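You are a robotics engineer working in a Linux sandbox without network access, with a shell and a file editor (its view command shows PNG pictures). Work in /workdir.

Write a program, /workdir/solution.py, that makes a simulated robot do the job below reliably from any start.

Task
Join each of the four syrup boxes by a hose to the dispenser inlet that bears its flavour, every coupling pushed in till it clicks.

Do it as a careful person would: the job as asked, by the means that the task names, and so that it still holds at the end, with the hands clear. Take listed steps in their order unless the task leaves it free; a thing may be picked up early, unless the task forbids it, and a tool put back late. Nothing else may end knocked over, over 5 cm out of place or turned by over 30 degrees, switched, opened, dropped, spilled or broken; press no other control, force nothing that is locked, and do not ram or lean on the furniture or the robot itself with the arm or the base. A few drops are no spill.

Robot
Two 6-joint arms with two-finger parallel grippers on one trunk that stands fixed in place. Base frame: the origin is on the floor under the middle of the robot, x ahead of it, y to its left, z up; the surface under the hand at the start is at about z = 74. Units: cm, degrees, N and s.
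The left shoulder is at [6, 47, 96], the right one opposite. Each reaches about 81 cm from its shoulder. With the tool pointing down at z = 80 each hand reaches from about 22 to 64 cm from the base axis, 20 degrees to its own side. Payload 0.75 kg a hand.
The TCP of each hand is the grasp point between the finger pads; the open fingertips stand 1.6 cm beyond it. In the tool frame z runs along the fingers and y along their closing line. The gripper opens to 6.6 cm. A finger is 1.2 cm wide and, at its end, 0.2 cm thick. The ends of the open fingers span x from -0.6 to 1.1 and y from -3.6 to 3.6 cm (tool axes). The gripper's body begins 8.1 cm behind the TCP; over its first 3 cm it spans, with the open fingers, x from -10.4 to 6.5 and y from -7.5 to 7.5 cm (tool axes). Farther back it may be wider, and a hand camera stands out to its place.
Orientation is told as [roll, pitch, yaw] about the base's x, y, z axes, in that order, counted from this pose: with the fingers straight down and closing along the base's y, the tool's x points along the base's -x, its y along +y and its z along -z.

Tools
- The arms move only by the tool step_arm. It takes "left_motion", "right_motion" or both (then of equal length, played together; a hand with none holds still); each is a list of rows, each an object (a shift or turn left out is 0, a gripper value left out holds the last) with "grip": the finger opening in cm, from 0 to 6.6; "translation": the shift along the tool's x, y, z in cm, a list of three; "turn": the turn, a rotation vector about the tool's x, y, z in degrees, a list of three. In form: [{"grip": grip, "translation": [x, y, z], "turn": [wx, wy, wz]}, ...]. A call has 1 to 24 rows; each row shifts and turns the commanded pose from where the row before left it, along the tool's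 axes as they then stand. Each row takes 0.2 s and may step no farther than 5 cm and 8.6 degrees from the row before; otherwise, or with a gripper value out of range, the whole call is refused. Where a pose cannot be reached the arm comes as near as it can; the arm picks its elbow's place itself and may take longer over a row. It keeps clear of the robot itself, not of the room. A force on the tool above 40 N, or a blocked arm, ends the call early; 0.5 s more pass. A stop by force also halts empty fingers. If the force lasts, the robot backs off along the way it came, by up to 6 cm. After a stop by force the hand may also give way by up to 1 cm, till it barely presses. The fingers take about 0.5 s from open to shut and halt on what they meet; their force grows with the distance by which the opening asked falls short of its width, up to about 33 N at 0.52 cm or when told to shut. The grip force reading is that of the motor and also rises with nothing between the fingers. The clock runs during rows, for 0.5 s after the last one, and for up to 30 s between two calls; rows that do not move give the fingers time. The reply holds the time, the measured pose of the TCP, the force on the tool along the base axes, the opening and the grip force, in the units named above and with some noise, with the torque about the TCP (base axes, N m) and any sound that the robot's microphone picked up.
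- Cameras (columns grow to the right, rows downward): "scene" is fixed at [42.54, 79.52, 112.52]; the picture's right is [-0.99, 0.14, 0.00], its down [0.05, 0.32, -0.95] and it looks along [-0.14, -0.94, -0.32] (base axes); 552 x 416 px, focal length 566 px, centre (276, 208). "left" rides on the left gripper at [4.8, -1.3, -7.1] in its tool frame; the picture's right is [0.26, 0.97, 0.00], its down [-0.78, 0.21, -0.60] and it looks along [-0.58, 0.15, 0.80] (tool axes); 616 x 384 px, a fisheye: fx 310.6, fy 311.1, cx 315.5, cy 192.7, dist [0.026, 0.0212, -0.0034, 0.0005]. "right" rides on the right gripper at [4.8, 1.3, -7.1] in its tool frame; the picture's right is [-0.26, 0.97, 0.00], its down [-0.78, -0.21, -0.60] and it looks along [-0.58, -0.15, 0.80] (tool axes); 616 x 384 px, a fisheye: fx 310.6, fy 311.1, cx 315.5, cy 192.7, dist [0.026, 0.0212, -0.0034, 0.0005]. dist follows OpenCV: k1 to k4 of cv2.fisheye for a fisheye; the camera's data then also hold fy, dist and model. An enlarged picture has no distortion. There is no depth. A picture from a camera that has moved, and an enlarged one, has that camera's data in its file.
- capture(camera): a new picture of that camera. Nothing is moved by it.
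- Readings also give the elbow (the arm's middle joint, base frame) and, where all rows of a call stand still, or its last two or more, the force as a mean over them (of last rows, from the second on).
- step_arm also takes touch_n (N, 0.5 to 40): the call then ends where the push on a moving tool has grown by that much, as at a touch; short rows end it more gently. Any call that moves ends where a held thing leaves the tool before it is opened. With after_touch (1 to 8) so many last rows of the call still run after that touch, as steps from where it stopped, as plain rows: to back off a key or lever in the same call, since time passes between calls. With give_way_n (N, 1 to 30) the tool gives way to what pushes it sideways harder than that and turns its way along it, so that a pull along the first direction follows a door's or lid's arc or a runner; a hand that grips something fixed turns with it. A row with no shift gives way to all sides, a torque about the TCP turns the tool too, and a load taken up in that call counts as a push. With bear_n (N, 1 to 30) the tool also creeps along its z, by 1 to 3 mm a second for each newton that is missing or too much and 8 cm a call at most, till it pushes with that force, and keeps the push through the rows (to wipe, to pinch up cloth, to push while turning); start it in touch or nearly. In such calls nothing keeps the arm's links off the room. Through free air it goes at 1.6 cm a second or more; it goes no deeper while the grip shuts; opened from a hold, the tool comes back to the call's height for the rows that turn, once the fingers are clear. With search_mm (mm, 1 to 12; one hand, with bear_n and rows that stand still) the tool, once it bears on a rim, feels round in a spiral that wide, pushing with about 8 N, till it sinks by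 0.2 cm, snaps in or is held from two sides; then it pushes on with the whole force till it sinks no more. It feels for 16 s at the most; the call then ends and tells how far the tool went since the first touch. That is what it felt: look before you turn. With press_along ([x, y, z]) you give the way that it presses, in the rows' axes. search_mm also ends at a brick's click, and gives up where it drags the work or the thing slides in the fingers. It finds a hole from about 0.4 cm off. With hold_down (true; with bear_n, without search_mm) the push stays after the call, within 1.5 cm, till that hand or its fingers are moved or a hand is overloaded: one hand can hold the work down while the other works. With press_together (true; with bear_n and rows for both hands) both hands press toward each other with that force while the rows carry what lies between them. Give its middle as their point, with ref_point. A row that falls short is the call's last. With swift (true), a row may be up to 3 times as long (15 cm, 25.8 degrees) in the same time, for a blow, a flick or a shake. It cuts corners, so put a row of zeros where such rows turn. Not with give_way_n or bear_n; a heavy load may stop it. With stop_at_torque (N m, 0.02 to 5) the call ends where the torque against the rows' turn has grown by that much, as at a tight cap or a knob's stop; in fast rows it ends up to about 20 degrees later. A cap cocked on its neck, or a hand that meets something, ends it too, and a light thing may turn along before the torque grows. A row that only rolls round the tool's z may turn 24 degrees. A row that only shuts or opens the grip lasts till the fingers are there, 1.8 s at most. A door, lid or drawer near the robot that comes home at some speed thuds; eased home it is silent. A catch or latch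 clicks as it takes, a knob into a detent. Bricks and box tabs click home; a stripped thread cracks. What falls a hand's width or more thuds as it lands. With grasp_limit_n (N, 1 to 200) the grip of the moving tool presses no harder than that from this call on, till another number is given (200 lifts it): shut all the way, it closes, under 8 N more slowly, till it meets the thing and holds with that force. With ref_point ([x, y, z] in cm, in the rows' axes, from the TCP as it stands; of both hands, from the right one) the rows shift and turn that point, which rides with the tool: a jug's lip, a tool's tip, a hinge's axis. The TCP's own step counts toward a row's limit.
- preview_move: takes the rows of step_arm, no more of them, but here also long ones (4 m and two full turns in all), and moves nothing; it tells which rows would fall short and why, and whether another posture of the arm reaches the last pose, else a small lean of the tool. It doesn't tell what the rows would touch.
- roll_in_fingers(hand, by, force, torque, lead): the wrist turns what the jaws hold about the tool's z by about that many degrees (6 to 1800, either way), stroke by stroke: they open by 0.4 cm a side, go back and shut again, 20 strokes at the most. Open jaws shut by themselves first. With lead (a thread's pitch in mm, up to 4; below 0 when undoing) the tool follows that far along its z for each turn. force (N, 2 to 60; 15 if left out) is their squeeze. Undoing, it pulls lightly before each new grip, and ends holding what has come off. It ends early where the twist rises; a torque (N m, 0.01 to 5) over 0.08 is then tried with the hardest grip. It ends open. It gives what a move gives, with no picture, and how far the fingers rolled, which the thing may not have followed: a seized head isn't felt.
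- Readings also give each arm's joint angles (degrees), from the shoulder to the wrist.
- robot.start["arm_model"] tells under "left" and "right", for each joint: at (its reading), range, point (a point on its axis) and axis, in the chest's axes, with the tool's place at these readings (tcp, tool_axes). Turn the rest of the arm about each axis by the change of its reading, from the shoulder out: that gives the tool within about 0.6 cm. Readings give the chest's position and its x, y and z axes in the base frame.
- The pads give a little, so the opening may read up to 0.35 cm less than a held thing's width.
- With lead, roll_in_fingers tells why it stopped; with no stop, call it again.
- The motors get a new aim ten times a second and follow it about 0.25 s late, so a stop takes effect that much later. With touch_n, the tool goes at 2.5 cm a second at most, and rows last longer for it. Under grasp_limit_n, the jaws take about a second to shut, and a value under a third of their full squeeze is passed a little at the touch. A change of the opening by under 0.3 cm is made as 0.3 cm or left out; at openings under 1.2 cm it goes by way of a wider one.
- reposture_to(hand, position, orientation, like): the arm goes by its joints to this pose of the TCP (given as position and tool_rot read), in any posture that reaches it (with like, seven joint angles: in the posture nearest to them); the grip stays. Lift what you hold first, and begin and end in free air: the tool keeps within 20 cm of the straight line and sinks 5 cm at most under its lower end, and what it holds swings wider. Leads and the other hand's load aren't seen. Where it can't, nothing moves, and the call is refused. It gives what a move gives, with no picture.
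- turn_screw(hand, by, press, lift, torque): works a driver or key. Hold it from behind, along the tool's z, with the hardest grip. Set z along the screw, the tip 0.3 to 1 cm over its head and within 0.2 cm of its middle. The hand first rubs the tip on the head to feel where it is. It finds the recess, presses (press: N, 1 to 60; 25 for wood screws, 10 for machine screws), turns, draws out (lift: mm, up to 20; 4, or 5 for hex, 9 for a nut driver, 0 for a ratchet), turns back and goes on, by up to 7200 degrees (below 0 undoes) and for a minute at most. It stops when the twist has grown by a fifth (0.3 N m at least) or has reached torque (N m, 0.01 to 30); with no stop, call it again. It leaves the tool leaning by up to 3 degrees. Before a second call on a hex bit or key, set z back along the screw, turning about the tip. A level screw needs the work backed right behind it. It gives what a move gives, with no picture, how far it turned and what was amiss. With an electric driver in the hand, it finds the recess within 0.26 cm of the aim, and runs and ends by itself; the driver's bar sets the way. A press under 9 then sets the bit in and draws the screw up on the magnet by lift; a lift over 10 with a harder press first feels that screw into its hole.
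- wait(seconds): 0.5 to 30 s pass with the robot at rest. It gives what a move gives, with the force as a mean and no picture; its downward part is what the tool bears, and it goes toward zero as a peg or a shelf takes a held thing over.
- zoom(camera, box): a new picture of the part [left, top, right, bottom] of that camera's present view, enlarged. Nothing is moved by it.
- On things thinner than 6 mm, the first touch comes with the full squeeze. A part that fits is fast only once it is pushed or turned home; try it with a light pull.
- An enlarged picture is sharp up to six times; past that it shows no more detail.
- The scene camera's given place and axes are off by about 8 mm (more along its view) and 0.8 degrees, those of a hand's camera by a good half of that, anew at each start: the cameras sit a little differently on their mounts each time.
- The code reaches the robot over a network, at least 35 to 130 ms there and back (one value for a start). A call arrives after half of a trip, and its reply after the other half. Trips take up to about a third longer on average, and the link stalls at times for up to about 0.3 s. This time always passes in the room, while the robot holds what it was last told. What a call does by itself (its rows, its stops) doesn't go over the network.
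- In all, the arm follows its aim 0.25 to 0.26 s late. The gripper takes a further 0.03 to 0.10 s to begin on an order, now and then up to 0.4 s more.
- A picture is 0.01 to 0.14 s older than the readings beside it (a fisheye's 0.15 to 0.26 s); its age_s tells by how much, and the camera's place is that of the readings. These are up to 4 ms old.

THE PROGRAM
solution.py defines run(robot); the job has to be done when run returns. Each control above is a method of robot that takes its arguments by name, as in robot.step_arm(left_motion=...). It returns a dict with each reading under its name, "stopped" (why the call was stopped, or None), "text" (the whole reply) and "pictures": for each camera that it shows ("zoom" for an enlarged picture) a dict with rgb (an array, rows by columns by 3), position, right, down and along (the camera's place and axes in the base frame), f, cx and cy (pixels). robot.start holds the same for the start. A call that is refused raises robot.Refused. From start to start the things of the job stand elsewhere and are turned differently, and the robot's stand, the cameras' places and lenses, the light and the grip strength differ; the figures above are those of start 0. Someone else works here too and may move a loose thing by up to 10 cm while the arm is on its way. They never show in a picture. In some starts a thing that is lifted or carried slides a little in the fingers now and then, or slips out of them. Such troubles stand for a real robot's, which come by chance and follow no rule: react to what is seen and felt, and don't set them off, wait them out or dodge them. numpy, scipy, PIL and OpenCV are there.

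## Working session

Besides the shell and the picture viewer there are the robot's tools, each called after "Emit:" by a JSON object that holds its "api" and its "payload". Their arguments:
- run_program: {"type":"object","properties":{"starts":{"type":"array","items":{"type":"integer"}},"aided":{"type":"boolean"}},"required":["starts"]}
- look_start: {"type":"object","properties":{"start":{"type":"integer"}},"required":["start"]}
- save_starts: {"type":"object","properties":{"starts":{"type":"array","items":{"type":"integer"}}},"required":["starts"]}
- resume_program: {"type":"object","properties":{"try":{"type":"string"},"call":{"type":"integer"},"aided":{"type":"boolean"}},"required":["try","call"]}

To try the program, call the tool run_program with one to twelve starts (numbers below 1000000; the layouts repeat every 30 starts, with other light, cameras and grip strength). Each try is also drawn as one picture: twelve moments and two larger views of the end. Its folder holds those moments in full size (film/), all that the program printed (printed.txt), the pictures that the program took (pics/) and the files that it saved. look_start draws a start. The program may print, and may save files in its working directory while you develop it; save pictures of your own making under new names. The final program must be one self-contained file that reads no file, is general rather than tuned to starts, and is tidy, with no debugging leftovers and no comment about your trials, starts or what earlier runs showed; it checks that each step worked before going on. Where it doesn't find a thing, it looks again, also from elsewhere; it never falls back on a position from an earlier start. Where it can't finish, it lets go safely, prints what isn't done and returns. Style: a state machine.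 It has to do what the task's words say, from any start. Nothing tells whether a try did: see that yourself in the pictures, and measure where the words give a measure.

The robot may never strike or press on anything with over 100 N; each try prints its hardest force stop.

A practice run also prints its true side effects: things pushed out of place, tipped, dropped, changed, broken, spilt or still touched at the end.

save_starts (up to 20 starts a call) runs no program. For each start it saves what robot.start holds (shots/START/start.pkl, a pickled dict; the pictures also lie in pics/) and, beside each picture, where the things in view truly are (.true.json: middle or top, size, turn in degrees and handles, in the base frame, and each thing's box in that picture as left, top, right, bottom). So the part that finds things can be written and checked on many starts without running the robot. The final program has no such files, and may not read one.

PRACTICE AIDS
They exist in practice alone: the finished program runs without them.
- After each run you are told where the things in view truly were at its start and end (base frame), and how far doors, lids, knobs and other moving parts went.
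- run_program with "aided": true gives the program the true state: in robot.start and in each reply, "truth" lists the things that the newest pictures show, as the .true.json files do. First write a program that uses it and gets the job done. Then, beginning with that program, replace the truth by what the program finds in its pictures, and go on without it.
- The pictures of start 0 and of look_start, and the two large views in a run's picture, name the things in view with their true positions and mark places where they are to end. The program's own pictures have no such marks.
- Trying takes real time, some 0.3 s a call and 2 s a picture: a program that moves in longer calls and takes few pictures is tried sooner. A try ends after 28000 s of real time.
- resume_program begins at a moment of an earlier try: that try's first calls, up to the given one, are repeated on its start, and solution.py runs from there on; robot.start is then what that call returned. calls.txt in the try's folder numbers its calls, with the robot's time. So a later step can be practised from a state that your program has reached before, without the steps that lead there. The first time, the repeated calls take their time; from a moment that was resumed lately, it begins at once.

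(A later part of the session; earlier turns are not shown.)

```bash
cd /workdir; cat dev/parts/g_job*
```

```text
# ------------------------------------------------------------------ the job

class Job:
    """A state machine: each state is a method that returns the next one.

    A hose goes to its box first and is then traced from there to its other end, which goes to the inlet.
    A coupling that no one hand can both pick and plug is first laid down where one can.
    """
    # Each look at the table begins a round. A socket that has had so many turns in a row waits for the others.
    MOST_ROUNDS, MOST_TURNS = 60, 9

    def __init__(self, robot):
        self.robot = robot
        self.arms = {arm.side: arm for arm in (Arm(robot, 'left'), Arm(robot, 'right'))}
        self.corrections = {side: np.eye(3) for side in self.arms}
        self.sockets, self.side_of, self.plugged = {}, {}, set()
        self.order, self.detour, self.hastened = [], [], set()
        self.rounds = self.attempt = 0
        self.arm = self.taker = self.survey = self.plugging = None
        self.coupling = self.grasp = self.held = self.socket = self.roll = self.after_pick = self.tug = None
        self.start_on(None)

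    def start_on(self, target):
        """Turns to another socket, and forgets what went wrong with the last."""
        self.failed_grasps, self.phantoms, self.covered, self.failed_ways = [], [], [], []
        self.turns = self.shifts = self.drags = self.doubts = self.regrips = 0
        self.target, self.doubtful, self.hint = target, False, None

    def run(self):
        state = self.find_the_sockets
        while state is not None:
            note(f'[{max(a.reply["time"] for a in self.arms.values()):.0f}]', state.__name__)
            try:
                state = state()
            except (Setback, self.robot.Refused) as trouble:
                note('SETBACK', state.__name__, trouble)
                self.attempt += 1
                state = self.recover(state, trouble)

    def recover(self, failed, trouble):
        """The state that follows on a setback."""
        if failed in (self.go_to_coupling, self.pick):
            self.failed_grasps.append((self.coupling, self.grasp))
        if isinstance(trouble, Covered):
            self.covered.append(self.coupling)
        if failed in (self.carry, self.insert, self.press, self.regrip):
            self.failed_ways.append((self.arm, self.grasp.tilt))
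            if self.plugging and self.plugging.inside:
                return self.regrip if self.regrips < 3 else self.release
            if 0.3 < self.arm.opening < 2.1:
                return self.put_down
        if failed == self.release:
            return self.look if self.order else self.find_the_sockets
        return None if failed == self.finish else self.release

    def use(self, arm):
        """Makes this the working arm, with the other out of its way."""
        if arm is not self.arm:
            other = self.arms[-arm.side]
            other.travel(Pose(np.array([30, 42 * other.side, 104]), hand_axes(X, 0)))
            self.arm = arm

    def survey_side(self, side):
        self.use(self.arms[side])
        pictures = look_over(self.arm, middle_of_inlets(self.sockets)[1], self.attempt)
        keep('survey', pictures, self, side)
        self.survey = Survey(side, pictures, self.corrections[side], self.sockets, self.plugged)
        self.sockets = self.survey.sockets

    def amend(self, surveyed, found):
        """Lets what the hand has found from nearby correct this survey and the later ones of its side."""
        self.survey.amend(surveyed, found)
        self.corrections[self.survey.side], self.sockets = self.survey.correction, self.survey.sockets

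    @property
    def anchor(self):
        """The socket that holds the other end of the hose for the target, or None."""
        return next((key for key in self.plugged if key[0] == self.target[0]), None)

    @property
    def others(self):
        """For a second hose with a free end on the target's side: the socket that holds its other end, or None if it is loose."""
        return [(flavour, 'box') if (flavour, 'box') in self.plugged else None for flavour, side in self.side_of.items()
                if side == self.side_of[self.target[0]] and flavour != self.target[0] and (flavour, 'inlet') not in self.plugged]

    def hose_in_the_way(self, hose):
        """The loose hose that is to wait aside before this one is taken, and the one that it has to be parted from; or two Nones."""
        survey = self.survey
        if not self.anchor and survey.is_slipping(hose):
            return None, None
        if self.others != [None]:
            return (None if self.anchor or self.others else hose), None
        if not self.anchor:
            return next(((front, rear) for _, rear, front in survey.loose_pairs()), (None, None))
        spare = min(survey.second_hoses(hose), key=lambda way: way.cost, default=None)
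        return (spare, hose) if spare and spare.cost < UNTRACED else (None, None)

    def make_detour(self, tangled):
        """Settles what goes before the usual order; returns whether this target has to wait for that.

        A hose that is tangled with a plugged one gets swept to the table's edge. It is seen to at once, as is
        done before the inlet, and if it does not come free it goes to its own box, so that it cannot fall.
        """
        flavour, side = self.target[0], self.survey.side
        if not self.anchor:
            self.detour = [(flavour, 'box'), (flavour, 'inlet')] * tangled
            return False
        waits, self.detour = bool(self.detour), []
        if tangled and side not in self.hastened:
            note('HASTEN')
            self.hastened.add(side)
            self.detour = [(name, 'box') for name in FLAVOURS if self.side_of[name] == side]
        return waits or bool(self.detour)

    def best_fetch(self, hoses):
        """How to bring the end of the likeliest hose that allows it into the open; None if none does."""
        survey, anchor = self.survey, self.survey.plugged.get(self.anchor)
        for hose in [hose for hose in hoses[:3] if hose.cost < hoses[0].cost + 8 or not self.anchor]:
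            if anchor and hose.hangs(survey.edge) and len(hose.path) < 0.7 * HOSE_LENGTH:
                fetch = cheapest(hauls(hose, self.arms[survey.side], survey, anchor, self.failed_grasps))
            else:
                places = self.places_for(hose.end)
                fetch = cheapest(fetch for arm in self.arms.values()
                                 for fetch in fetches(hose, arm, survey, places, anchor, self.failed_grasps))
            if fetch is not None:
                return fetch
        return None

    def places_for(self, coupling):
        return resting_places(self.survey, self.taker, min(2 * self.shifts + 3, 8), coupling, self.survey.plugged.get(self.anchor))

    def plugging_ways(self, spare):
        """What it costs each arm, for each tilt of its hand, to plug a coupling into the target."""
        found = {(arm, tilt): plugging_roll(arm, self.survey, self.target, self.sockets[self.target], nominal_hold(tilt), spare)
                 for arm in self.arms.values() for tilt in (25, 35)}
        return {way: best[0] + 2 * self.failed_ways.count(way) for way, best in found.items() if best is not None}

    def candidates(self):
        """The hoses whose ends may serve for the target, the best first; notes whether the best is in doubt."""
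        survey, others = self.survey, self.others
        if self.anchor:
            hoses = survey.far_ends(self.anchor, self.hint, others)
        else:
            hoses = survey.first_ends(others == [None])
        hoses = [hose.dearer(8 * (1 - survey.certainty(hose.end)) * sum(distance(hose.end, place) < 3 for place in self.phantoms))
                 for hose in hoses]
        # No box may get the free end of its neighbour's hose.
        foreign = survey.far_ends(others[0], None, [None]) if any(others) and not self.anchor else []
        risks = [sum(max(0, foreign[0].cost + 10 - way.cost) for way in foreign if same_coupling(way.end, hose.end)) for hose in hoses]
        hoses = sorted((hose.dearer(4 * risk) for hose, risk in zip(hoses, risks) if risk < 7), key=lambda hose: hose.cost)
        note('  ends', *[f'{hose.cost:.1f}@{hose.end.at(3)[:2]}' for hose in hoses[:4]], 'foreign' * bool(foreign), *[f'{way.cost:.1f}:{way.end.at(3)[:2]}' for way in foreign[:3]])
        keep('ends', self, hoses)
        rivals = [hose for hose in hoses[1:] if hose.cost < hoses[0].cost + 4
                  and (distance(hose.end, hoses[0].end) > 7 or survey.certainty(hose.end) > 0)]
        known = hoses and self.hint and self.hint.weight == SURE and distance(self.hint.place, hoses[0].end) < 4.5
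        self.doubtful = bool(self.anchor and others and self.doubts < 3 and rivals and not known)
        return hoses

    # ---- states

    def find_the_sockets(self):
        self.rounds += 1
        if self.rounds > 4:
            return self.finish
        found = {}
        for side, arm in self.arms.items():
            self.use(arm)
            found[side] = find_sockets(socket_map(look_over(arm, 0, self.attempt)))
        both = [key for key in found[1] if key in found[-1] and key[1] == 'inlet']
        offset = np.median([found[1][key].origin - found[-1][key].origin for key in both], 0)
        middle = middle_of_inlets({**found[1], **found[-1]})[1]
        for key in itertools.product(FLAVOURS, ('box', 'inlet')):
            lines = [(side, sockets[key].shifted(-side * offset / 2)) for side, sockets in found.items() if key in sockets]
            if not lines:
                raise Setback(f'the {key[0]} {key[1]} is not to be seen')
            side, self.sockets[key] = max(lines, key=lambda item: item[0] * (item[1].origin[1] - middle))
        return self.settle_the_order

    def settle_the_order(self):
        middle = middle_of_inlets(self.sockets)[1]
        aside = {flavour: self.sockets[flavour, 'box'].origin[1] - middle for flavour in FLAVOURS}
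        self.side_of = {flavour: int(np.sign(aside[flavour])) for flavour in FLAVOURS}
        # The inner boxes come first, and of each pair the one whose hose has to change hands, while there is room for that.
        by_distance = sorted(FLAVOURS, key=lambda flavour: abs(aside[flavour]))
        flavours = sorted(FLAVOURS, key=lambda flavour: (flavour in by_distance[2:], aside[flavour] * (middle + 2) > 0, abs(aside[flavour])))
        self.order = [(flavour, kind) for kind in ('box', 'inlet') for flavour in flavours[:2]]
        self.order += itertools.product(flavours[2:], ('box', 'inlet'))
        return self.look

    def look(self):
        self.rounds += 1
        if self.turns >= self.MOST_TURNS:
            self.order.sort(key=lambda key: key[0] == self.target[0])
            self.detour, self.turns = [], 0
        target = next((key for key in self.detour + self.order if key not in self.plugged), None)
        if target is None or self.rounds > self.MOST_ROUNDS:
            return self.finish
        if target != self.target:
            self.start_on(target)
        self.turns += 1
        self.survey_side(self.side_of[self.target[0]])
        if self.survey.empty_sockets():
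            note('EMPTY', self.survey.empty_sockets())
            self.plugged -= self.survey.empty_sockets()
            self.start_on(None)
            return self.look
        return self.choose

    def choose(self):
        """Settles which hand takes which coupling how, and whether that goes to the socket or to another place first."""
        survey, hoses = self.survey, self.candidates()
        plugging = self.plugging_ways(spare=1) or self.plugging_ways(spare=0)
        note('  target', self.target, {(a.name, t): round(c, 1) for (a, t), c in plugging.items()})
        if not plugging or not hoses:
            raise Setback('no coupling is to be seen' if plugging else 'no hand reaches the socket')
        self.taker, least = min(plugging, key=plugging.get)[0], min(plugging.values())
        ways = [(cost - least, arm, [grasp for grasp in PLUGGING_GRASPS if grasp.tilt == tilt], self.carry)
                for (arm, tilt), cost in plugging.items() if not self.doubtful]
        ways += [(8 if arm is self.taker else 10, arm, SHIFTING_GRASPS, self.put_down) for arm in self.arms.values()]
        plans = []
        # An end that is not seen at all gives way to one that is nearly as likely.
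        margin = np.inf if not self.anchor else 4 if hoses[0].hangs(survey.edge) else 0
        for hose, (cost, arm, grasps, then) in itertools.product([hose for hose in hoses if hose.cost <= hoses[0].cost + margin], ways):
            found = best_grasp(arm, survey, hose.end, grasps, self.failed_grasps)
            if found is not None:
                cost += 20 * sum(distance(hose.end, place) < 3 or survey.certainty(hose.end) < 0.4 for place in self.covered)
                plans.append((hose.cost + cost + found[0], hose, arm, found[1], then))
        best = cheapest(plans)
        hose = best[1] if best else hoses[0]
        spare, other = self.hose_in_the_way(hose)
        tangled = bool(other) and survey.are_tangled(spare, other)
        lifted = tangled and bool(self.anchor)
        if spare and (lifted or not survey.is_parked(spare)) and self.drags < 3:
            self.tug = best_parking(spare, other, lifted, self.arms[survey.side], survey, self.failed_grasps)
            if self.tug is not None:
                self.drags += 1
                return self.settle_on(self.tug.arm, self.tug.stretch, self.tug.grasp, self.draw_free)
        if self.others == [None] and self.make_detour(tangled):
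            return self.look
        self.doubts += self.doubtful
        if self.doubtful and self.doubts == 1:
            raise Setback('it is not clear which coupling ends the hose')
        if best is None or best[0] > hoses[0].cost + 20:
            self.tug = self.best_fetch(hoses)
            if self.tug is not None and (best is None or self.tug.cost + 14 < best[0]):
                return self.settle_on(self.tug.arm, self.tug.stretch, self.tug.grasp, self.draw_free)
        if best is None:
            raise Setback('no coupling can be grasped')
        _, hose, arm, grasp, then = best
        return self.settle_on(arm, hose.end, grasp, then)

    def settle_on(self, arm, coupling, grasp, after_pick):
        self.coupling, self.grasp, self.after_pick = coupling, grasp, after_pick
        note('  plan', 0.0, arm.name, self.coupling, self.grasp, self.after_pick.__name__, 'doubtful' * int(self.doubtful))
        keep('plan', self, arm)
        self.use(arm)
        return self.go_to_coupling

    def go_to_coupling(self):
        found = approach(self.arm, self.survey, self.coupling, self.grasp)
        if not self.grasp.on_hose:
            self.amend(self.coupling.at(COUPLING.middle), found.at(COUPLING.middle))
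        self.coupling = found
        return self.pick

    def pick(self):
        self.held = take(self.arm, self.coupling, self.grasp)
        if not self.grasp.on_hose:
            lift(self.arm, self.held, self.grasp)
        return self.after_pick

    def draw_free(self):
        """Tugs at the hose. The next look tells what that has done; a further tug will take hold elsewhere."""
        self.failed_grasps.append((self.coupling, self.grasp))
        self.phantoms, self.covered, self.hint = self.phantoms + self.covered, [], self.tug.hint or self.hint
        pull(self.arm, self.tug)
        return self.release

    def carry(self):
        """Brings the coupling to above the socket, and finds the socket and the roll of the hand for it."""
        arm, (flavour, kind), guess = self.arm, self.target, self.sockets[self.target]
        way = plugging_roll(arm, self.survey, self.target, guess, nominal_hold(self.grasp.tilt), 0)
        if way is None:
            raise Setback('the socket is out of reach')
        arm.renew_aim()
        self.held, self.socket = find_socket(arm, self.held, flavour, guess, way[1])
        check_grip(arm, self.grasp)
        note('  guess', self.socket.origin - guess.origin)
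        if kind == 'inlet':
            self.amend(guess.origin, self.socket.origin)
        else:
            self.sockets[self.target] = Line(np.r_[self.socket.origin[:2], SOCKET_HEIGHT], unit(self.socket.axis * LEVEL))
        way = plugging_roll(arm, self.survey, self.target, self.socket, self.held, 0)
        note('  roll', way, 'place', -self.held.origin @ self.held.axis, 'tilt', tilt_of(self.held))
        if way is None or -self.held.origin @ self.held.axis < 2.45 or tilt_of(self.held) > 45:
            raise Setback('the coupling cannot be plugged in as it lies in the fingers')
        self.roll = way[1]
        if kind == 'box' and self.others != [None]:
            # The hose's other end hangs under the hand; it is set down aside, where it will stay clear of the plug.
            aside = plugging_pose(self.held, self.socket, 5.5, self.roll).shifted(UP - 5 * self.survey.side * Y)
            if arm.reaches(aside) and self.survey.obstacles.hand_clearance(aside, 2) > 1:
                arm.travel(aside, step=3)
        return self.insert

    def insert(self):
        self.plugging = Plugging(self.arm, self.held, self.socket, self.target[0], self.roll)
        self.plugging.rehearse()
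        return self.press

    def press(self):
        for _ in range(3):
            if not self.plugging.inside:
                self.plugging.line_up()
            if self.plugging.press_home():
                self.plugged.add(self.target)
                note('PLUGGED', self.target)
                return self.release
        raise Setback('the coupling does not click')

    def regrip(self):
        self.regrips += 1
        self.plugging.take_again()
        return self.press

    def put_down(self):
        arm, survey = self.arm, self.survey
        if arm.pose.position[2] < CARRY_HEIGHT - 3:
            back = arm.aim.shifted(3 * self.held.to_base(arm.aim).axis)
            arm.follow([back, back.raised_to(CARRY_HEIGHT)], step=2)
        place, pose = best_laying(arm, survey, self.grasp, self.places_for(self.coupling))
        self.hint, self.shifts = Hint(place, 0 if self.doubtful else SURE), self.shifts + 1
        lay_down(arm, pose)
        return self.release

    def release(self):
        self.plugging = None
        let_go(self.arm)
        return self.look if self.order else self.find_the_sockets

    def finish(self):
        for side in self.arms:
            self.use(self.arms[side])
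        keep('final', self)
        for flavour, kind in itertools.product(FLAVOURS, ('box', 'inlet')):
            if (flavour, kind) not in self.plugged:
                print(f'Not done: no coupling has clicked into the {flavour} {kind}.')


def run(robot):
    Job(robot).run()
```

```bash
cd /workdir; cat dev/parts/e_plan.py | sed -n 1,330p
```

```text
# ------------------------------------------------------------------ the survey of one side of the table

def plugged_in(socket):
    """The coupling that sits home in a socket."""
    return Line(socket.at(STEM_LENGTH), -socket.axis)


def middle_of_inlets(sockets):
    return np.mean([line.origin for (_, kind), line in sockets.items() if kind == 'inlet'], 0)


def look_over(arm, middle, attempt):
    """Pictures of the arm's side of the table, all from one spot; each attempt has another."""
    x, y, z = [(31, 19, 109), (34, 24, 108), (28, 15, 107), (28, 24, 110)][attempt % 4]
    spot, pictures = np.array([x, middle + y * arm.side, z]), []
    for pitch in np.radians([-31, -17, -3, 11, 25]):
        axes = turn(-pitch * Y) @ hand_axes(heading(np.radians(-15 * arm.side)), 0)
        arm.travel(Pose(spot - axes @ arm.camera, axes), grip=6.6)
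        if arm.camera_fit < 0.92:
            arm.calibrate_camera()
        pictures.append(arm.picture())
    join_views(pictures)
    return pictures


def socket_map(pictures):
    middle = pictures[0].eye[1]
    return Map(pictures, (35, middle - 46), (72, middle + 46), SOCKET_HEIGHT)


class Survey:
    """The sockets and hoses on one side of the table, from pictures that are turned by a `correction` first."""

    def __init__(self, side, pictures, correction, sockets, plugged):
        self.side, self.pictures, self.sockets, self.keys = side, pictures, sockets, set(plugged)
        self.correction = np.eye(3)
        self.read(correction)

    def read(self, correction):
        self.correction = correction @ self.correction
        for picture in self.pictures:
            picture.axes = picture.axes @ correction.T
        self.sockets, self.seen = track_sockets(socket_map(self.pictures), self.sockets)
        self.dispenser = middle_of_inlets(self.sockets)
        middle = self.dispenser + [-15, 18 * self.side, 0]
        self.map = HoseMap(self.pictures, middle - [27, 42, 0], middle + [27, 42, 0])
        self.edge, self.traced = self.table_edge(), {}
        self.plugged = {key: plugged_in(self.sockets[key]) for key in self.keys}
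        self.obstacles = Obstacles(self.sockets, self.plugged)
        self.map.mark_taken([self.half_from(key) for key in self.keys if self.is_joined(key[0]) and self.in_view(key)])
        self.loose = [coupling for coupling in self.map.couplings(0.42) if self.is_loose(coupling)]
        self.plain = [(coupling, self.certainty(coupling)) for coupling in self.own() if self.certainty(coupling) > 0]

    def amend(self, surveyed, found):
        """Turns the pictures so that a point lies where the hand has found it."""
        self.read(turn_between(unit(surveyed - self.map.eye), unit(np.r_[found[:2], surveyed[2]] - self.map.eye)))

    def is_joined(self, flavour):
        return {(flavour, 'box'), (flavour, 'inlet')} <= self.keys

    def in_view(self, key):
        return abs(self.sockets[key].origin - self.map.eye)[1] < 32

    def half_from(self, key):
        """The half of a joined hose that leaves this socket. The two halves form a V."""
        ends = np.array([self.plugged[key[0], kind].at(COUPLING_LENGTH) for kind in ('box', 'inlet')])
        bend = ends.mean(0) - np.sqrt(max(0, HOSE_LENGTH ** 2 - np.linalg.norm(ends[0] - ends[1]) ** 2)) / 2 * X
        fronts = self.map.trace(self.plugged[key], HOSE_LENGTH // 2 + 1)
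        return path_through(fronts, np.argmin(fronts[-1].costs + 0.05 * ((fronts[-1].points - bend) ** 2 @ LEVEL)))

    def table_edge(self):
        """How far ahead of the robot the table begins."""
        colour = self.map.log - self.map.log[..., 1:2] * [1, 0.85, 1]
        table = np.median(colour[np.abs(self.map.points[..., 0] - self.dispenser[0] + 12) < 8], 0)
        share = (np.linalg.norm(colour - table, axis=2) < 0.15).mean(0)
        return self.map.points[0, np.argmax(share > 0.35), 0]

    def is_loose(self, coupling, beside=None):
        """Whether something that looks like a coupling lies on the table and is none of the plugged ones.

        It may lie right under the plugged one that is named `beside`.
        """
        middle = coupling.at(COUPLING.middle)
        for other in self.plugged.values():
            along, aside, _ = axes_along(other.axis) @ (middle - self.map.image_of(other.at(COUPLING.middle)))
            in_line = abs(along) < 5 and abs(aside) < 2 and abs(coupling.axis @ other.axis) > 0.8
            if other is not beside and (in_line or np.hypot(along, aside) < 1.5):
                return False
        if self.certainty(coupling) == 0 and (middle[0] < self.edge + 1.5 or self.map.share(self.map.taken, coupling) > 0.6):
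            return False
        return self.edge - 2 < middle[0] < self.dispenser[0] + 4

    def empty_sockets(self):
        """The sockets that should hold a coupling but plainly do not."""
        def bare(coupling):
            cells = self.map.image_of(coupling.at(COUPLING.middle)) + grid([-0.5, 0, 0.5], np.arange(-2, 2.1, 0.5), [0])[None]
            return self.map.value(self.map.white + ~self.map.clear, cells).max() < 0.15
        return {key for key in self.seen & self.keys if abs(self.sockets[key].origin - self.map.eye)[1] < 24 and bare(self.plugged[key])}

    def certainty(self, coupling):
        """From 0 for what may as well be a crossing of hoses, to 1 for what surely is a coupling."""
        return np.clip((self.map.score(coupling) - 0.6) / 0.3, 0, 1)

    def own(self, hint=None):
        """The likeliest loose couplings that belong to this side, which those do that are near the hint."""
        alone = all(self.is_joined(flavour) for flavour in FLAVOURS if self.outward(self.sockets[flavour, 'box'].origin) < 0)
        return [coupling for coupling in self.loose if self.outward(coupling.at(8)) > 0
                or (alone and self.certainty(coupling) > 0.3) or (hint and distance(hint.place, coupling) < 7)][:12]

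    def hoses_from(self, coupling):
        key = coupling.origin.tobytes()
        if key not in self.traced:
            # A loose hose springs into a narrow U, with its ends side by side.
            loose = coupling.origin[2] < SOCKET_HEIGHT - 1
            self.traced[key] = [hose.dearer(loose * np.clip(0.6 * (distance(coupling, hose.end) - 7), 0, 3))
                                for hose in self.map.follow(coupling, self.edge)
                                if self.is_loose(hose.end, coupling) or hose.hangs(self.edge) or hose.path[-1, 0] < self.edge]
        return list(self.traced[key])

    def exposure(self, places):
        """How far places lie within the strip where a coupling may slip off the table or out of the hands' reach."""
        return np.maximum(0, max(self.edge + 6, Arm.TRUNK_FRONT + 11) - places[..., 0])

    def bed(self, hose):
        """Where a loose hose is to wait for the outer box: outside the plugged ones, and far enough ahead to stay on the table.

        The line leads from between its ends toward its bend.
        """
        ends = np.array([self.edge + 18, self.dispenser[1] + 31 * self.side, 0])
        return Line(ends, unit(self.side * Y + np.clip(hose.path[:, 0].mean() - ends[0], -4, 2) / 26 * X))

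    def is_parked(self, hose):
        """Whether a loose hose lies well enough in its bed."""
        return bool(self.outward(hose.path).min() > 26 and hose.path[:, 0].mean() > self.edge + 11)

    def are_tangled(self, spare, hose):
        """Whether taking the hose may draw a spare one along, and toward the table's edge."""
        crossings = self.map.crossings(hose.path, spare.path)
        note('  pair', self.is_parked(spare), crossings)
        return any(lower or not self.is_parked(spare) for _, _, lower in crossings)

    def is_slipping(self, hose):
        """Whether so much of a loose hose hangs over the edge that it will not stay."""
        return hose.cost < UNTRACED and np.sum(hose.path[:, 0] > self.edge) < 0.7 * HOSE_LENGTH

    def seclusion(self, hose):
        """How far a loose hose lies toward the place for parking."""
        return np.mean(hose.path[:, 0] - self.edge + 0.7 * self.outward(hose.path))

    def outward(self, points):
        """How far points lie out from the middle of the dispenser, toward this side."""
        return self.side * (points[..., 1] - self.dispenser[1])

    def unlikeness(self, coupling):
        return UNLIKENESS * (1 - self.map.score(coupling))

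    def first_ends(self, spare_hose):
        """The loose hoses whose ends may go to a box, the best first.

        Of two hoses the rear one goes first, since the other would sweep it off the table. A hose is best taken by the end
        from which it will curve toward the inlets without a loop, unless that leaves its other end near the table's edge.
        """
        ends = []
        rearmost = min([self.seclusion(rear) for _, rear, _ in self.loose_pairs()[:1]] * spare_hose, default=0)
        for coupling in self.own():
            stub = untraced(coupling)
            hose = min(self.hoses_from(coupling) + [stub._replace(path=stub.path[::-1])], key=lambda hose: hose.cost)
            steps = np.diff(hose.path, axis=0)
            curve = self.side * np.cross(steps[:-1], steps[1:])[:, 2].sum()
            cost = (1 - 0.7 * self.certainty(coupling)) * (hose.cost + self.unlikeness(coupling)) + 2 * np.clip(1 - curve, 0, 2)
            near, far = coupling.at(COUPLING.middle), hose.end.at(COUPLING.middle)
            cost += min(2 * self.exposure(far - 6 * X), 20) * (far[0] < near[0])
            cost += spare_hose * 1.2 * max(0, self.seclusion(hose) - rearmost) - 25 * self.is_slipping(hose) * self.certainty(coupling)
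            ends.append(Hose(hose.end, hose.path[::-1], coupling, cost))
        return best_for_each_end(ends)[:4]

    def left_over(self, *used):
        """What it costs to leave the other plain couplings of this side unaccounted for."""
        return 12 * sum(certainty for coupling, certainty in self.plain if not any(same_coupling(coupling, end) for end in used))

    def second_hoses(self, hose, key=None):
        """The ways that another hose may run besides this one: from the socket with this key, or loose."""
        starts = [(self.plugged[key], 0)] if key else [(coupling, self.unlikeness(coupling)) for coupling in self.own()]
        return [way.dearer(cost + 0.5 * (cdist(way.path, hose.path).min(1) < 0.6).sum()
                           + self.left_over(hose.start, hose.end, way.start, way.end))
                for coupling, cost in starts for way in self.hoses_from(coupling)
                if not (same_coupling(way.start, hose.end) or same_coupling(way.end, hose.end))]

    def loose_pairs(self):
        """The ways that two loose hoses may run, the likeliest first: their cost, the rear hose and the front one."""
        pairs = [(hose.cost + self.unlikeness(hose.start) + other.cost, *sorted((hose, other), key=self.seclusion))
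                 for coupling in self.own() for hose in self.hoses_from(coupling) for other in self.second_hoses(hose)]
        return sorted(pairs, key=lambda pair: pair[0])

    def far_ends(self, key, hint, others):
        """The ways that the hose may run that is plugged in here, the likeliest first.

        A way costs what it costs by itself, plus the best account of the couplings that are then left over.
        `others` has an entry for a second hose with a free end: the key of its socket, or None if it is loose.
        """
        ends = []
        for hose in self.hoses_from(self.plugged[key]) + [untraced(end).dearer(self.unlikeness(end)) for end in self.own(hint)]:
            accounts = [way.cost for other in others for way in self.second_hoses(hose, other)]
            hose = hose.dearer(min(accounts + [UNTRACED * len(others) + self.left_over(hose.end)]))
            hose = hose._replace(end=next((coupling for coupling in self.loose if same_coupling(coupling, hose.end)), hose.end))
            ends.append(hose.dearer(-hint.weight * np.exp(-(distance(hint.place, hose.end) / 6) ** 2) if hint else 0))
        return best_for_each_end(ends)


def best_for_each_end(hoses):
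    hoses = sorted(hoses, key=lambda hose: hose.cost)
    return [hose for i, hose in enumerate(hoses) if not any(same_coupling(hose.end, other.end) for other in hoses[:i])]


class Hint(NamedTuple):
    """Where the free end of a hose was last known to lie, and how much that counts."""
    place: Line
    weight: float


SURE = 20


def distance(a, b):
    """How far two couplings lie apart."""
    return np.linalg.norm((a.at(COUPLING.middle) - b.at(COUPLING.middle))[:2])


# ------------------------------------------------------------------ room for the hand

def hand_points(opening):
    """Points all over the hand and between its fingers, in the tool's axes."""
    fingers = [(x, side * (opening / 2 + y), z) for share in np.linspace(0, 1, 9) for side in (1, 0, -1)
               for x, y, z in [(-0.2 - 2.1 * share, 0.2 + 2.8 * share, 1.67 - 7.2 * share),
                               (0.8 + 1.9 * share, 0.2 + 2.8 * share, 1.67 - 7.2 * share)]]
    return np.concatenate([fingers, HAND_BODY])


class Obstacles:
    """The boxes, the dispenser, the sockets and the plugged hoses' ends, as upright blocks along the sockets' axes."""
    # From, to (along the axis), half the width, and the height of the top above the table.
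    SPOUT, PLUG = (0, SOCKET_LENGTH, 1.4, 5.7), (STEM_LENGTH - COUPLING_LENGTH - 5, 0, 0.9, 5.1)
    BODIES = {'box': [(SOCKET_LENGTH, 24, 5.5, 11.5)], 'inlet': [(SOCKET_LENGTH, 24, 4, 8.5), (7, 24, 4, 30)]}

    def __init__(self, sockets, plugged):
        blocks = [(key, size) for key in sockets for size in [self.SPOUT] + self.BODIES[key[1]] + [self.PLUG] * (key in plugged)]
        self.spouts = [key if size is self.SPOUT else None for key, size in blocks]
        self.first, self.last, self.half_width, self.top = np.array([size for _, size in blocks]).T
        self.frames = np.array([axes_along(sockets[key].axis)[:2] for key, _ in blocks])
        self.origins = np.array([sockets[key].origin for key, _ in blocks])

    def clearance(self, points, but=None):
        """The least distance of the points from the blocks; the spout `but` does not count."""
        along, aside = np.einsum('pbk,bik->ipb', points[:, None] - self.origins, self.frames)
        beyond = np.array([np.maximum(self.first - along, along - self.last), np.abs(aside) - self.half_width,
                           points[:, 2:] - TABLE - self.top])
        distances = np.linalg.norm(np.maximum(beyond, 0), axis=0) + np.minimum(beyond.max(0), 0)
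        return distances[:, [but is None or key != but for key in self.spouts]].min()

    def hand_clearance(self, pose, opening, but=None):
        return self.clearance(pose.to_base(hand_points(opening)), but)


# ------------------------------------------------------------------ planning

class Grasp(NamedTuple):
    """How the fingers take a lying coupling: `place` cm from its tip, facing its tip or else `backward`.

    A stretch of hose is taken like a coupling that would lie in its place.
    """
    place: float = 3.3
    tilt: float = 25
    roll: float = 0
    opening: float = 3.4
    backward: bool = False
    on_hose: bool = False
    deeper: float = 0

    def upward(self, coupling):
        return -hand_axes(coupling.axis if self.backward else -coupling.axis, 0, self.roll)[:, 2]

    def pose(self, coupling):
        """Where the TCP is when the lower fingertip just reaches the surface that the coupling lies on."""
        tilt, roll = np.radians([self.tilt, self.roll])
        height = 1.67 * np.cos(tilt) + 0.3 * np.sin(tilt) + 0.5 * abs(np.sin(tilt))
        height += ((self.opening / 2 + 0.2) * abs(np.sin(roll)) - 0.9) / np.cos(roll) - self.deeper
        return Pose(coupling.at(self.place) + height * self.upward(coupling),
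                    hand_axes(coupling.axis if self.backward else -coupling.axis, self.tilt, self.roll))

    def clutter(self, area, coupling):
        """How white the map is where the fingertips come down."""
        ahead = 0.012 * self.tilt * (1 if self.backward else -1)
        length, inner = (1.8, 0.95) if self.on_hose else (0.8, 1.45)
        lengths, widths = np.linspace(-length, length, 5) + self.place + ahead, np.linspace(inner, self.opening / 2 + 0.6, 4)
        zones = [coupling.origin + grid(lengths, side * widths, [0]) @ axes_along(coupling.axis) for side in (1, -1)]
        # Fingers that are hardly open wedge themselves in beside the coupling.
        return area.value(area.white, np.array(zones)).mean(1).sum() * (3 if self.on_hose else 0.5 if self.opening < 2.3 else 1)

    def awkwardness(self):
        if self.on_hose:
            return ((self.tilt - 5) / 13) ** 2 + (self.roll / 8) ** 2 + 3.4 - self.opening
        return (2 * abs(self.place - 3.3) ** 0.5 + abs(self.tilt - 25) / 15 + (self.roll / 11) ** 2
                + 2.5 * (3.4 - self.opening) + 2 * self.backward)


ROLLS = (0, 10, -10, 18, -18)
PLUGGING_GRASPS = [Grasp(*values) for values in itertools.product((3.3, 2.9, 3.9), (25, 35), ROLLS, (3.4, 2.7, 2.2))]
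SHIFTING_GRASPS = [Grasp(*values) for values in itertools.product((3.3, 2.2, 4.1), (25, 0), ROLLS, (3.4, 2.7, 2.2), (False, True))]
SHIFTING_GRASPS += [Grasp(3.3, tilt, roll, 2.5) for tilt in (25, 0) for roll in (27, -27)]
TUGGING_GRASPS = [Grasp(3.1, *values, True) for values in itertools.product((0, 20, -15, -28), (0, 10, -10), (3, 2.2), (False, True))]
TWIST = 8


def backed_off(pose, distance):
    return pose.shifted(pose.axes @ [0.2 * distance, 0, -distance])


def best_grasp(arm, survey, coupling, grasps, failures):
    """The cost and the best of these grasps, or None; those like one that has failed here cost more."""
    failed = [grasp for place, grasp in failures if distance(place, coupling) < 3]
    costs = [grasp.awkwardness() + 10 * grasp.clutter(survey.map, coupling)
             + sum(3 + 2 * (grasp.place == other.place) + 2 * (grasp.opening == other.opening) for other in failed) for grasp in grasps]
    best = None
    for cost, grasp in sorted(zip(costs, grasps)):
        if best and cost > best[0]:
            break
        pose = grasp.pose(coupling)
        poses = [pose, backed_off(pose, 5), backed_off(pose, 5).raised_to(CARRY_HEIGHT)]
        if all(arm.reaches(each, spare=1.5) for each in poses):
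```

```bash
cd /workdir; cat dev/parts/e_plan.py | sed -n 330,560p; cat dev/parts/a_head.py
```

```text
        if all(arm.reaches(each, spare=1.5) for each in poses):
            clearance = min(survey.obstacles.hand_clearance(each, grasp.opening) for each in poses)
            cost += 2 * max(0, 2 - clearance) ** 2
            if clearance > 0.4 and (best is None or cost < best[0]):
                best = cost, grasp
    return best


def tilt_of(held):
    """By how many degrees the hand leans back when the coupling that it holds is level."""
    return np.degrees(np.arctan2(-held.axis[2], held.axis[0]))


def plugging_pose(held, socket, gap, roll):
    """The pose that puts the tip of a coupling, held as given, `gap` before a socket."""
    axes = hand_axes(socket.axis, tilt_of(held), roll)
    axes = turn_between(axes @ -held.axis, socket.axis) @ axes
    return Pose(socket.at(-gap) - axes @ held.origin, axes)


def plugging_roll(arm, survey, key, socket, held, spare):
    """The cost and the best roll of the hand for plugging, or None. `socket` is where the arm will find the socket."""
    options = []
    for roll in np.arange(-20, 36, 2.5) * -arm.side:
        twists = [plugging_pose(held, socket, -STEM_LENGTH - 0.4, roll + twist) for twist in (TWIST, -TWIST)]
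        if all(arm.reaches(pose, spare) for pose in twists + [plugging_pose(held, socket, 5, roll)]):
            surveyed = [plugging_pose(held, survey.sockets[key], -STEM_LENGTH, roll + twist) for twist in (TWIST, -TWIST)]
            clearance = min(survey.obstacles.hand_clearance(pose, 2.2, but=key) for pose in surveyed)
            stretch = max(map(arm.stretch, twists))
            cost = (roll / 18) ** 2 + 2 * max(0, 1.5 - clearance) ** 2 + 0.1 * max(0, stretch + 4 - arm.REACH) ** 2
            options += [(cost, roll)] * int(clearance > 0.3 * spare - 0.3)
    return min(options, default=None)


def nominal_hold(tilt):
    coupling = Line(np.zeros(3), -X)
    return coupling.to_tool(Grasp(tilt=tilt).pose(coupling))


def is_ready(taker, place):
    """Whether a hand can take a coupling that lies here in the way that plugging calls for."""
    return any(taker.reaches(pose, spare=1.5) and taker.reaches(backed_off(pose, 5).raised_to(CARRY_HEIGHT), spare=1.5)
               for pose in (Grasp(roll=roll).pose(place) for roll in ROLLS[:3]))


def resting_places(survey, taker, spare, before, anchor):
    """Where a coupling may be laid down, the best first and with the cost of each: in the open, away from where it
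    lay `before`, and where `taker` reaches it with some to `spare`.

    A hose that is let go takes the shape of a V. Its ends point away from the V's bend, which should stay on the table.
    `anchor` is the coupling at the far end of the hose, if that is plugged in.
    """
    leg = 0.48 * HOSE_LENGTH
    rears = grid(np.arange(survey.edge + 5, survey.dispenser[0] - 10, 1.2),
                 survey.dispenser[1] + survey.side * np.arange(-18, 50, 1.2), [TABLE + 0.9])
    start = (before if anchor is None else anchor).at(COUPLING_LENGTH) * LEVEL + (TABLE + 0.9) * UP
    bends = start + leg * unit((before if anchor is None else anchor).axis * LEVEL)
    for _ in range(30):
        bends = bends if anchor is None else start + leg * unit(bends - start)
        bends = rears + leg * unit(bends - rears)
    # A loop in the bend turns the free end farther from the plugged one.
    loop = 0 if anchor is None else 0.25 * np.clip((rears - start)[:, 1:2] / 10, -1, 1)
    axes = unit(bends - rears + loop * np.cross(UP, bends - rears))
    middles = rears - (COUPLING_LENGTH - COUPLING.middle) * axes
    costs = 1.2 * survey.map.crowding(middles, axes) + 0.3 * np.maximum(0, survey.edge - bends[:, 0]) ** 2
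    costs += 0.05 * np.abs(np.linalg.norm((middles - before.at(COUPLING.middle)) * LEVEL, axis=1) - 8)
    costs += 2 * survey.exposure(middles - X) + 0.15 * survey.exposure(middles - 8 * X)
    if anchor is not None:
        costs += np.maximum(0, np.linalg.norm(rears - start, axis=1) - 1.6 * leg) ** 2
    # A coupling that is let go swings a little; the hand may lean toward its shoulder.
    swings = [axes @ turn(swing * UP) for swing in np.radians([-14, 14])]
    wrists = [[middles + along * swung + aside * np.cross(UP, swung) + above * UP
               for roll in (15, -15) for along, aside, above in [Grasp(roll=roll).pose(lying(0 * X, X)).to_base(taker.wrist) - TABLE * UP]]
              for swung in swings]
    stretches = np.linalg.norm(wrists - taker.shoulder, axis=3).min(1).max(0)
    costs += 0.3 * np.maximum(0, stretches + spare - taker.REACH) ** 2 + 3
    for i in np.argsort(costs)[:250]:
        costs[i] -= 1.5 * sum(is_ready(taker, lying(middles[i] + axes[i], swung[i])) for swung in swings)
    return [(costs[i], lying(middles[i], axes[i])) for i in np.argsort(costs)]


def can_lay(arm, survey, pose):
    return (arm.stretch(pose) < arm.REACH and all(arm.reaches(each, spare=1) for each in (pose, pose.raised_to(CARRY_HEIGHT + 2)))
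            and survey.obstacles.hand_clearance(pose, 3.4) > 2.5)


def can_take_again(survey, place):
    return survey.obstacles.hand_clearance(Grasp().pose(place), 3.4) > 2.5


def best_laying(arm, survey, grasp, places):
    """The best of these places where the arm can lay down a coupling that it holds so, and the hand's pose there."""
    for cost, place in places:
        for roll in ROLLS if can_take_again(survey, place) else ():
            pose = grasp._replace(roll=roll, opening=2.7).pose(place)
            if can_lay(arm, survey, pose):
                note('  rest', cost, place, roll)
                return place, pose
    raise Setback('there is no place to lay the coupling down')


class Tug(NamedTuple):
    """A pull on a stretch of hose, which is `tethered` if it is plugged in, along a `way` of poses.

    The `hint` tells where that should bring a coupling that is sought.
    """
    cost: float
    arm: Arm
    stretch: Line
    grasp: Grasp
    way: list
    tethered: bool = False
    hint: Hint = None


def holds_on(path, indices, arm, survey, failures):
    """Yields where along a path, on which stretch, with which grasp and at what cost the arm can take hold of a hose."""
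    for i, backward in itertools.product(indices, (False, True)):
        stretch, area = lying(path[i], unit(path[i - 2] - path[i + 2])), survey.map
        if path[i, 0] > survey.edge and area.share(area.white, stretch) > 0.5 and area.share(area.taken, stretch) < 0.2:
            found = best_grasp(arm, survey, stretch, [grasp for grasp in TUGGING_GRASPS if grasp.backward == backward], failures)
            if found is not None:
                yield i, stretch, found[1], found[0] + 2 * max(0, survey.edge + 2 - path[i, 0])


def is_passable(arm, survey, poses):
    """Whether the hand can go from pose to pose without touching anything or spinning round."""
    return (all(arm.reaches(pose, spare=1) for pose in poses[1:])
            and np.abs(np.diff([arm.solve(pose) for pose in poses], axis=0)).max() < 2.4
            and min(survey.obstacles.hand_clearance(pose, 1) for pair in zip(poses, poses[1:]) for pose in arm.route(*pair)) > 0.4)


def fetches(hose, arm, survey, places, anchor, failures):
    """Yields ways to take a hose near its end, draw that out from under whatever hinders, and lay it at one of the places."""
    path = hose.path
    apart = [i for i in range(len(path) - 3, 20, -2) if anchor is None or cdist(path[[i]], path[:17]).min() > 1.6]
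    for i, stretch, grasp, cost in holds_on(path, apart, arm, survey, failures):
        start, free = grasp.pose(stretch), len(path) - i
        behind, height = COUPLING_LENGTH - COUPLING.middle + min(free, 14), min(4 + 0.7 * free, 20)
        drawn_back = [pose for pose in (start.shifted(back * stretch.axis + 4 * UP) for back in (6, 2)) if arm.reaches(pose, spare=1)]
        slack = [(place_cost, place) for place_cost, place in places[::2] if anchor is None or 0.88 * i > np.linalg.norm(
            place.at(COUPLING.middle + behind) + height * UP - anchor.at(COUPLING_LENGTH))]
        for place_cost, place in slack[:100]:
            end = grasp._replace(roll=0).pose(place.shifted(behind * place.axis))
            way = drawn_back[:1] + [end.shifted(height * UP - 0.3 * behind * place.axis), end.shifted(0.5 * UP)]
            if can_lay(arm, survey, end) and can_take_again(survey, place) and is_passable(arm, survey, [start] + way):
                yield Tug(hose.cost + cost + place_cost + 0.4 * free, arm, stretch, grasp, way, anchor is not None, Hint(place, 3))
                break


def hauls(hose, arm, survey, anchor, failures):
    """Yields ways to bring up the end of a plugged hose that hangs over the edge.

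    The hand takes the hose at the edge, raises it over the plug, which drags the end onto the table, and lays it down outward.
    """
    rear, outward = anchor.at(COUPLING_LENGTH), survey.side * np.cross(anchor.axis, UP)
    for i, stretch, grasp, cost in holds_on(hose.path, range(len(hose.path) - 3, 15, -1), arm, survey, failures):
        start, way = grasp.pose(stretch), []
        for back, aside, up, swing in HAUL:
            direction = anchor.axis * np.cos(np.radians(swing)) + outward * np.sin(np.radians(swing))
            axes = hand_axes(-direction if grasp.backward else direction, grasp.tilt * (1 - swing / 90))
            way.append(Pose(rear + (i + 1) * (back * anchor.axis + aside * outward + up * UP), axes))
        if is_passable(arm, survey, [start] + way):
            yield Tug(hose.cost + cost + 2 * (len(hose.path) - i), arm, stretch, grasp, way, tethered=True)


# Back from the plug, outward and up, as shares of the hose's length to the hand; and how far outward the hose leaves the hand.
HAUL = [(0.7, 0.05, 0.4, 15), (0.25, 0.12, 0.72, 55), (-0.2, 0.15, 0.68, 90), (0, 0.55, 0.5, 90), (0.3, 0.75, 0, 70)]


def parking_holds(hose, other, lever, arm, survey, failures):
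    """Yields the cost, the stretch and the grasp of holds on a loose hose, best so far from its bend.

    They keep away from the `other` hose, most of all from where that lies on this one and would ride along.
    """
    path, crossings = hose.path, survey.map.crossings(hose.path, other.path) if other else []
    indices = range(7, len(path) - 7, 2) if len(path) > 0.7 * HOSE_LENGTH else []
    for i, stretch, grasp, cost in holds_on(path, indices, arm, survey, failures):
        cost += 0.4 * abs(abs(i - hose.apex) - lever) + (2 * max(0, 4 - cdist(other.path, path[[i]]).min()) if other else 0)
        cost += sum(lower * (1 - abs(j - HOSE_LENGTH / 2) / 35) * (2 + 8 * np.exp(-((i - at) / 12) ** 2)) for at, j, lower in crossings)
        yield cost, stretch, grasp


def parking_ways(start, hose, lifted, survey):
    """Yields the ways on which the hand may take a loose hose from this pose into its bed, the best first.

    A `lifted` hose is swung aside as it comes down, so that each of its ends lands on its own side.
    """
    bed, apex = survey.bed(hose), hose.path[hose.apex] * LEVEL
    bend, left = bed.at(0.49 * HOSE_LENGTH), axes_along(bed.axis)[1]
    laid = start.turned(turn_between(unit(apex - hose.path.mean(0) * LEVEL), bed.axis), apex).shifted(bend - apex)
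    across = left * np.sign(left @ (bend - laid.position))
    for ahead, height in [(0, 34), (0, 29), (2, 32), (-2, 32), (0, 24), (4, 27), (-4, 27)]:
        way = [start.shifted(2.5 * UP)] + [start.shifted((survey.edge + 14 - start.position[0]) * X + height * UP)] * lifted
        landing = [(22, 8, height), (17, 8, height - 8), (7, -2, 14)] if lifted else [(8, 0, 5)]
        yield way + [laid.shifted(ahead * X - back * bed.axis + aside * across + up * UP)
                     for back, aside, up in landing + [(-2, 0, 4.5), (0, 0, 0.5)]]


def best_parking(hose, other, lifted, arm, survey, failures):
    """The best tug that brings a loose hose into its bed, past an `other` one; or None."""
    # The fingers take a leg, since they would flatten the bend; nearer its end if the hose goes broadside, or that would swing back.
    lever = 6 if lifted else 8 + 8 * unit(survey.bed(hose).at(HOSE_LENGTH / 4) - hose.path.mean(0) * LEVEL)[0] ** 2
    best = None
    for cost, stretch, grasp in sorted(parking_holds(hose, other, lever, arm, survey, failures), key=lambda hold: hold[0]):
        start = grasp.pose(stretch)
        for rank, way in enumerate(parking_ways(start, hose, lifted, survey)):
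            if best and best.cost <= cost + 0.5 * rank:
                break
            if (min(pose.position[0] for pose in way[1:]) > survey.edge + 2 and can_lay(arm, survey, way[-1])
                    and is_passable(arm, survey, [start] + way)):
                best = Tug(cost + 0.5 * rank, arm, stretch, grasp, way, tethered=False)
    return best


def cheapest(plans):
    return min(plans, key=lambda plan: plan[0], default=None)
"""Joins each syrup box by a hose to the dispenser inlet of its flavour.

Units are cm, N and radians; places are in the base frame unless a name says otherwise.
"""
import itertools
from dataclasses import dataclass
from functools import cached_property
from typing import NamedTuple

import cv2
import numpy as np
from scipy import ndimage
from scipy.spatial.distance import cdist
from scipy.spatial.transform import Rotation

TABLE = 74.0
SOCKET_HEIGHT = TABLE + 4.2
CARRY_HEIGHT = TABLE + 15
X, Y, UP = np.eye(3)
LEVEL = X + Y


class Setback(Exception):
    """A step did not work; the job goes on from a new look at the table."""


# ------------------------------------------------------------------ geometry

def unit(v):
    return v / np.linalg.norm(v, axis=-1, keepdims=True)


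def turn(rotation_vector):
    return Rotation.from_rotvec(rotation_vector).as_matrix()


def turn_vector(matrix):
    return Rotation.from_matrix(matrix).as_rotvec()


def turn_between(a, b):
    """The smallest rotation that takes the direction a to b."""
    normal = np.cross(a, b)
    sine = np.linalg.norm(normal) + 1e-12
    return turn(normal / sine * np.arctan2(sine, a @ b))


def heading(angle):
    return np.array([np.cos(angle), np.sin(angle), 0.0])


def axes_along(axis):
    """Rows: the axis, the level direction to its left, and the one above both."""
    x, y, z = axis
    level = np.hypot(x, y) + 1e-12
    return np.array([axis, [-y / level, x / level, 0], [-z * x / level, -z * y / level, level]])


def grid(*ranges):
    return np.stack(np.meshgrid(*ranges, indexing='ij'), -1).reshape(-1, len(ranges))


class Pose(NamedTuple):
    """A place of the TCP; the columns of `axes` are the tool's axes."""
    position: np.ndarray
    axes: np.ndarray

    def shifted(self, by):
        return Pose(self.position + by, self.axes)

    def raised_to(self, height):
        return self.shifted(max(0, height - self.position[2]) * UP)

    def turned(self, rotation, pivot):
        return Pose(pivot + rotation @ (self.position - pivot), rotation @ self.axes)

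    def to_base(self, points):
        return self.position + points @ self.axes.T

    def to_tool(self, points):
        return (points - self.position) @ self.axes


class Line(NamedTuple):
    """A round part: its front end, and the axis from there into the part."""
    origin: np.ndarray
    axis: np.ndarray

    def at(self, distance):
        return self.origin + distance * self.axis

    def shifted(self, by):
        return Line(self.origin + by, self.axis)

    def to_base(self, pose):
        return Line(pose.to_base(self.origin), pose.axes @ self.axis)

    def to_tool(self, pose):
        return Line(pose.to_tool(self.origin), self.axis @ pose.axes)


def divided(start, goal, step):
    """The straight way between two poses, in equal steps of at most so many cm and 1.8 times as many degrees."""
    shift, spin = goal.position - start.position, turn_vector(start.axes.T @ goal.axes)
    count = int(max(np.linalg.norm(shift) / step, np.linalg.norm(spin) / np.radians(1.8 * step))) + 1
    return [Pose(start.position + share * shift, start.axes @ turn(share * spin)) for share in np.arange(1, count + 1) / count]


HAND_DOWN = np.diag([-1.0, 1.0, -1.0])


def hand_axes(forward, tilt, roll=0.0):
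    """Tool axes for a hand that faces `forward`, leans back by `tilt` and to its right by `roll` degrees."""
    lean = turn(np.radians(roll) * X) @ turn(-np.radians(tilt) * Y)
    return axes_along(forward).T @ lean @ HAND_DOWN
```

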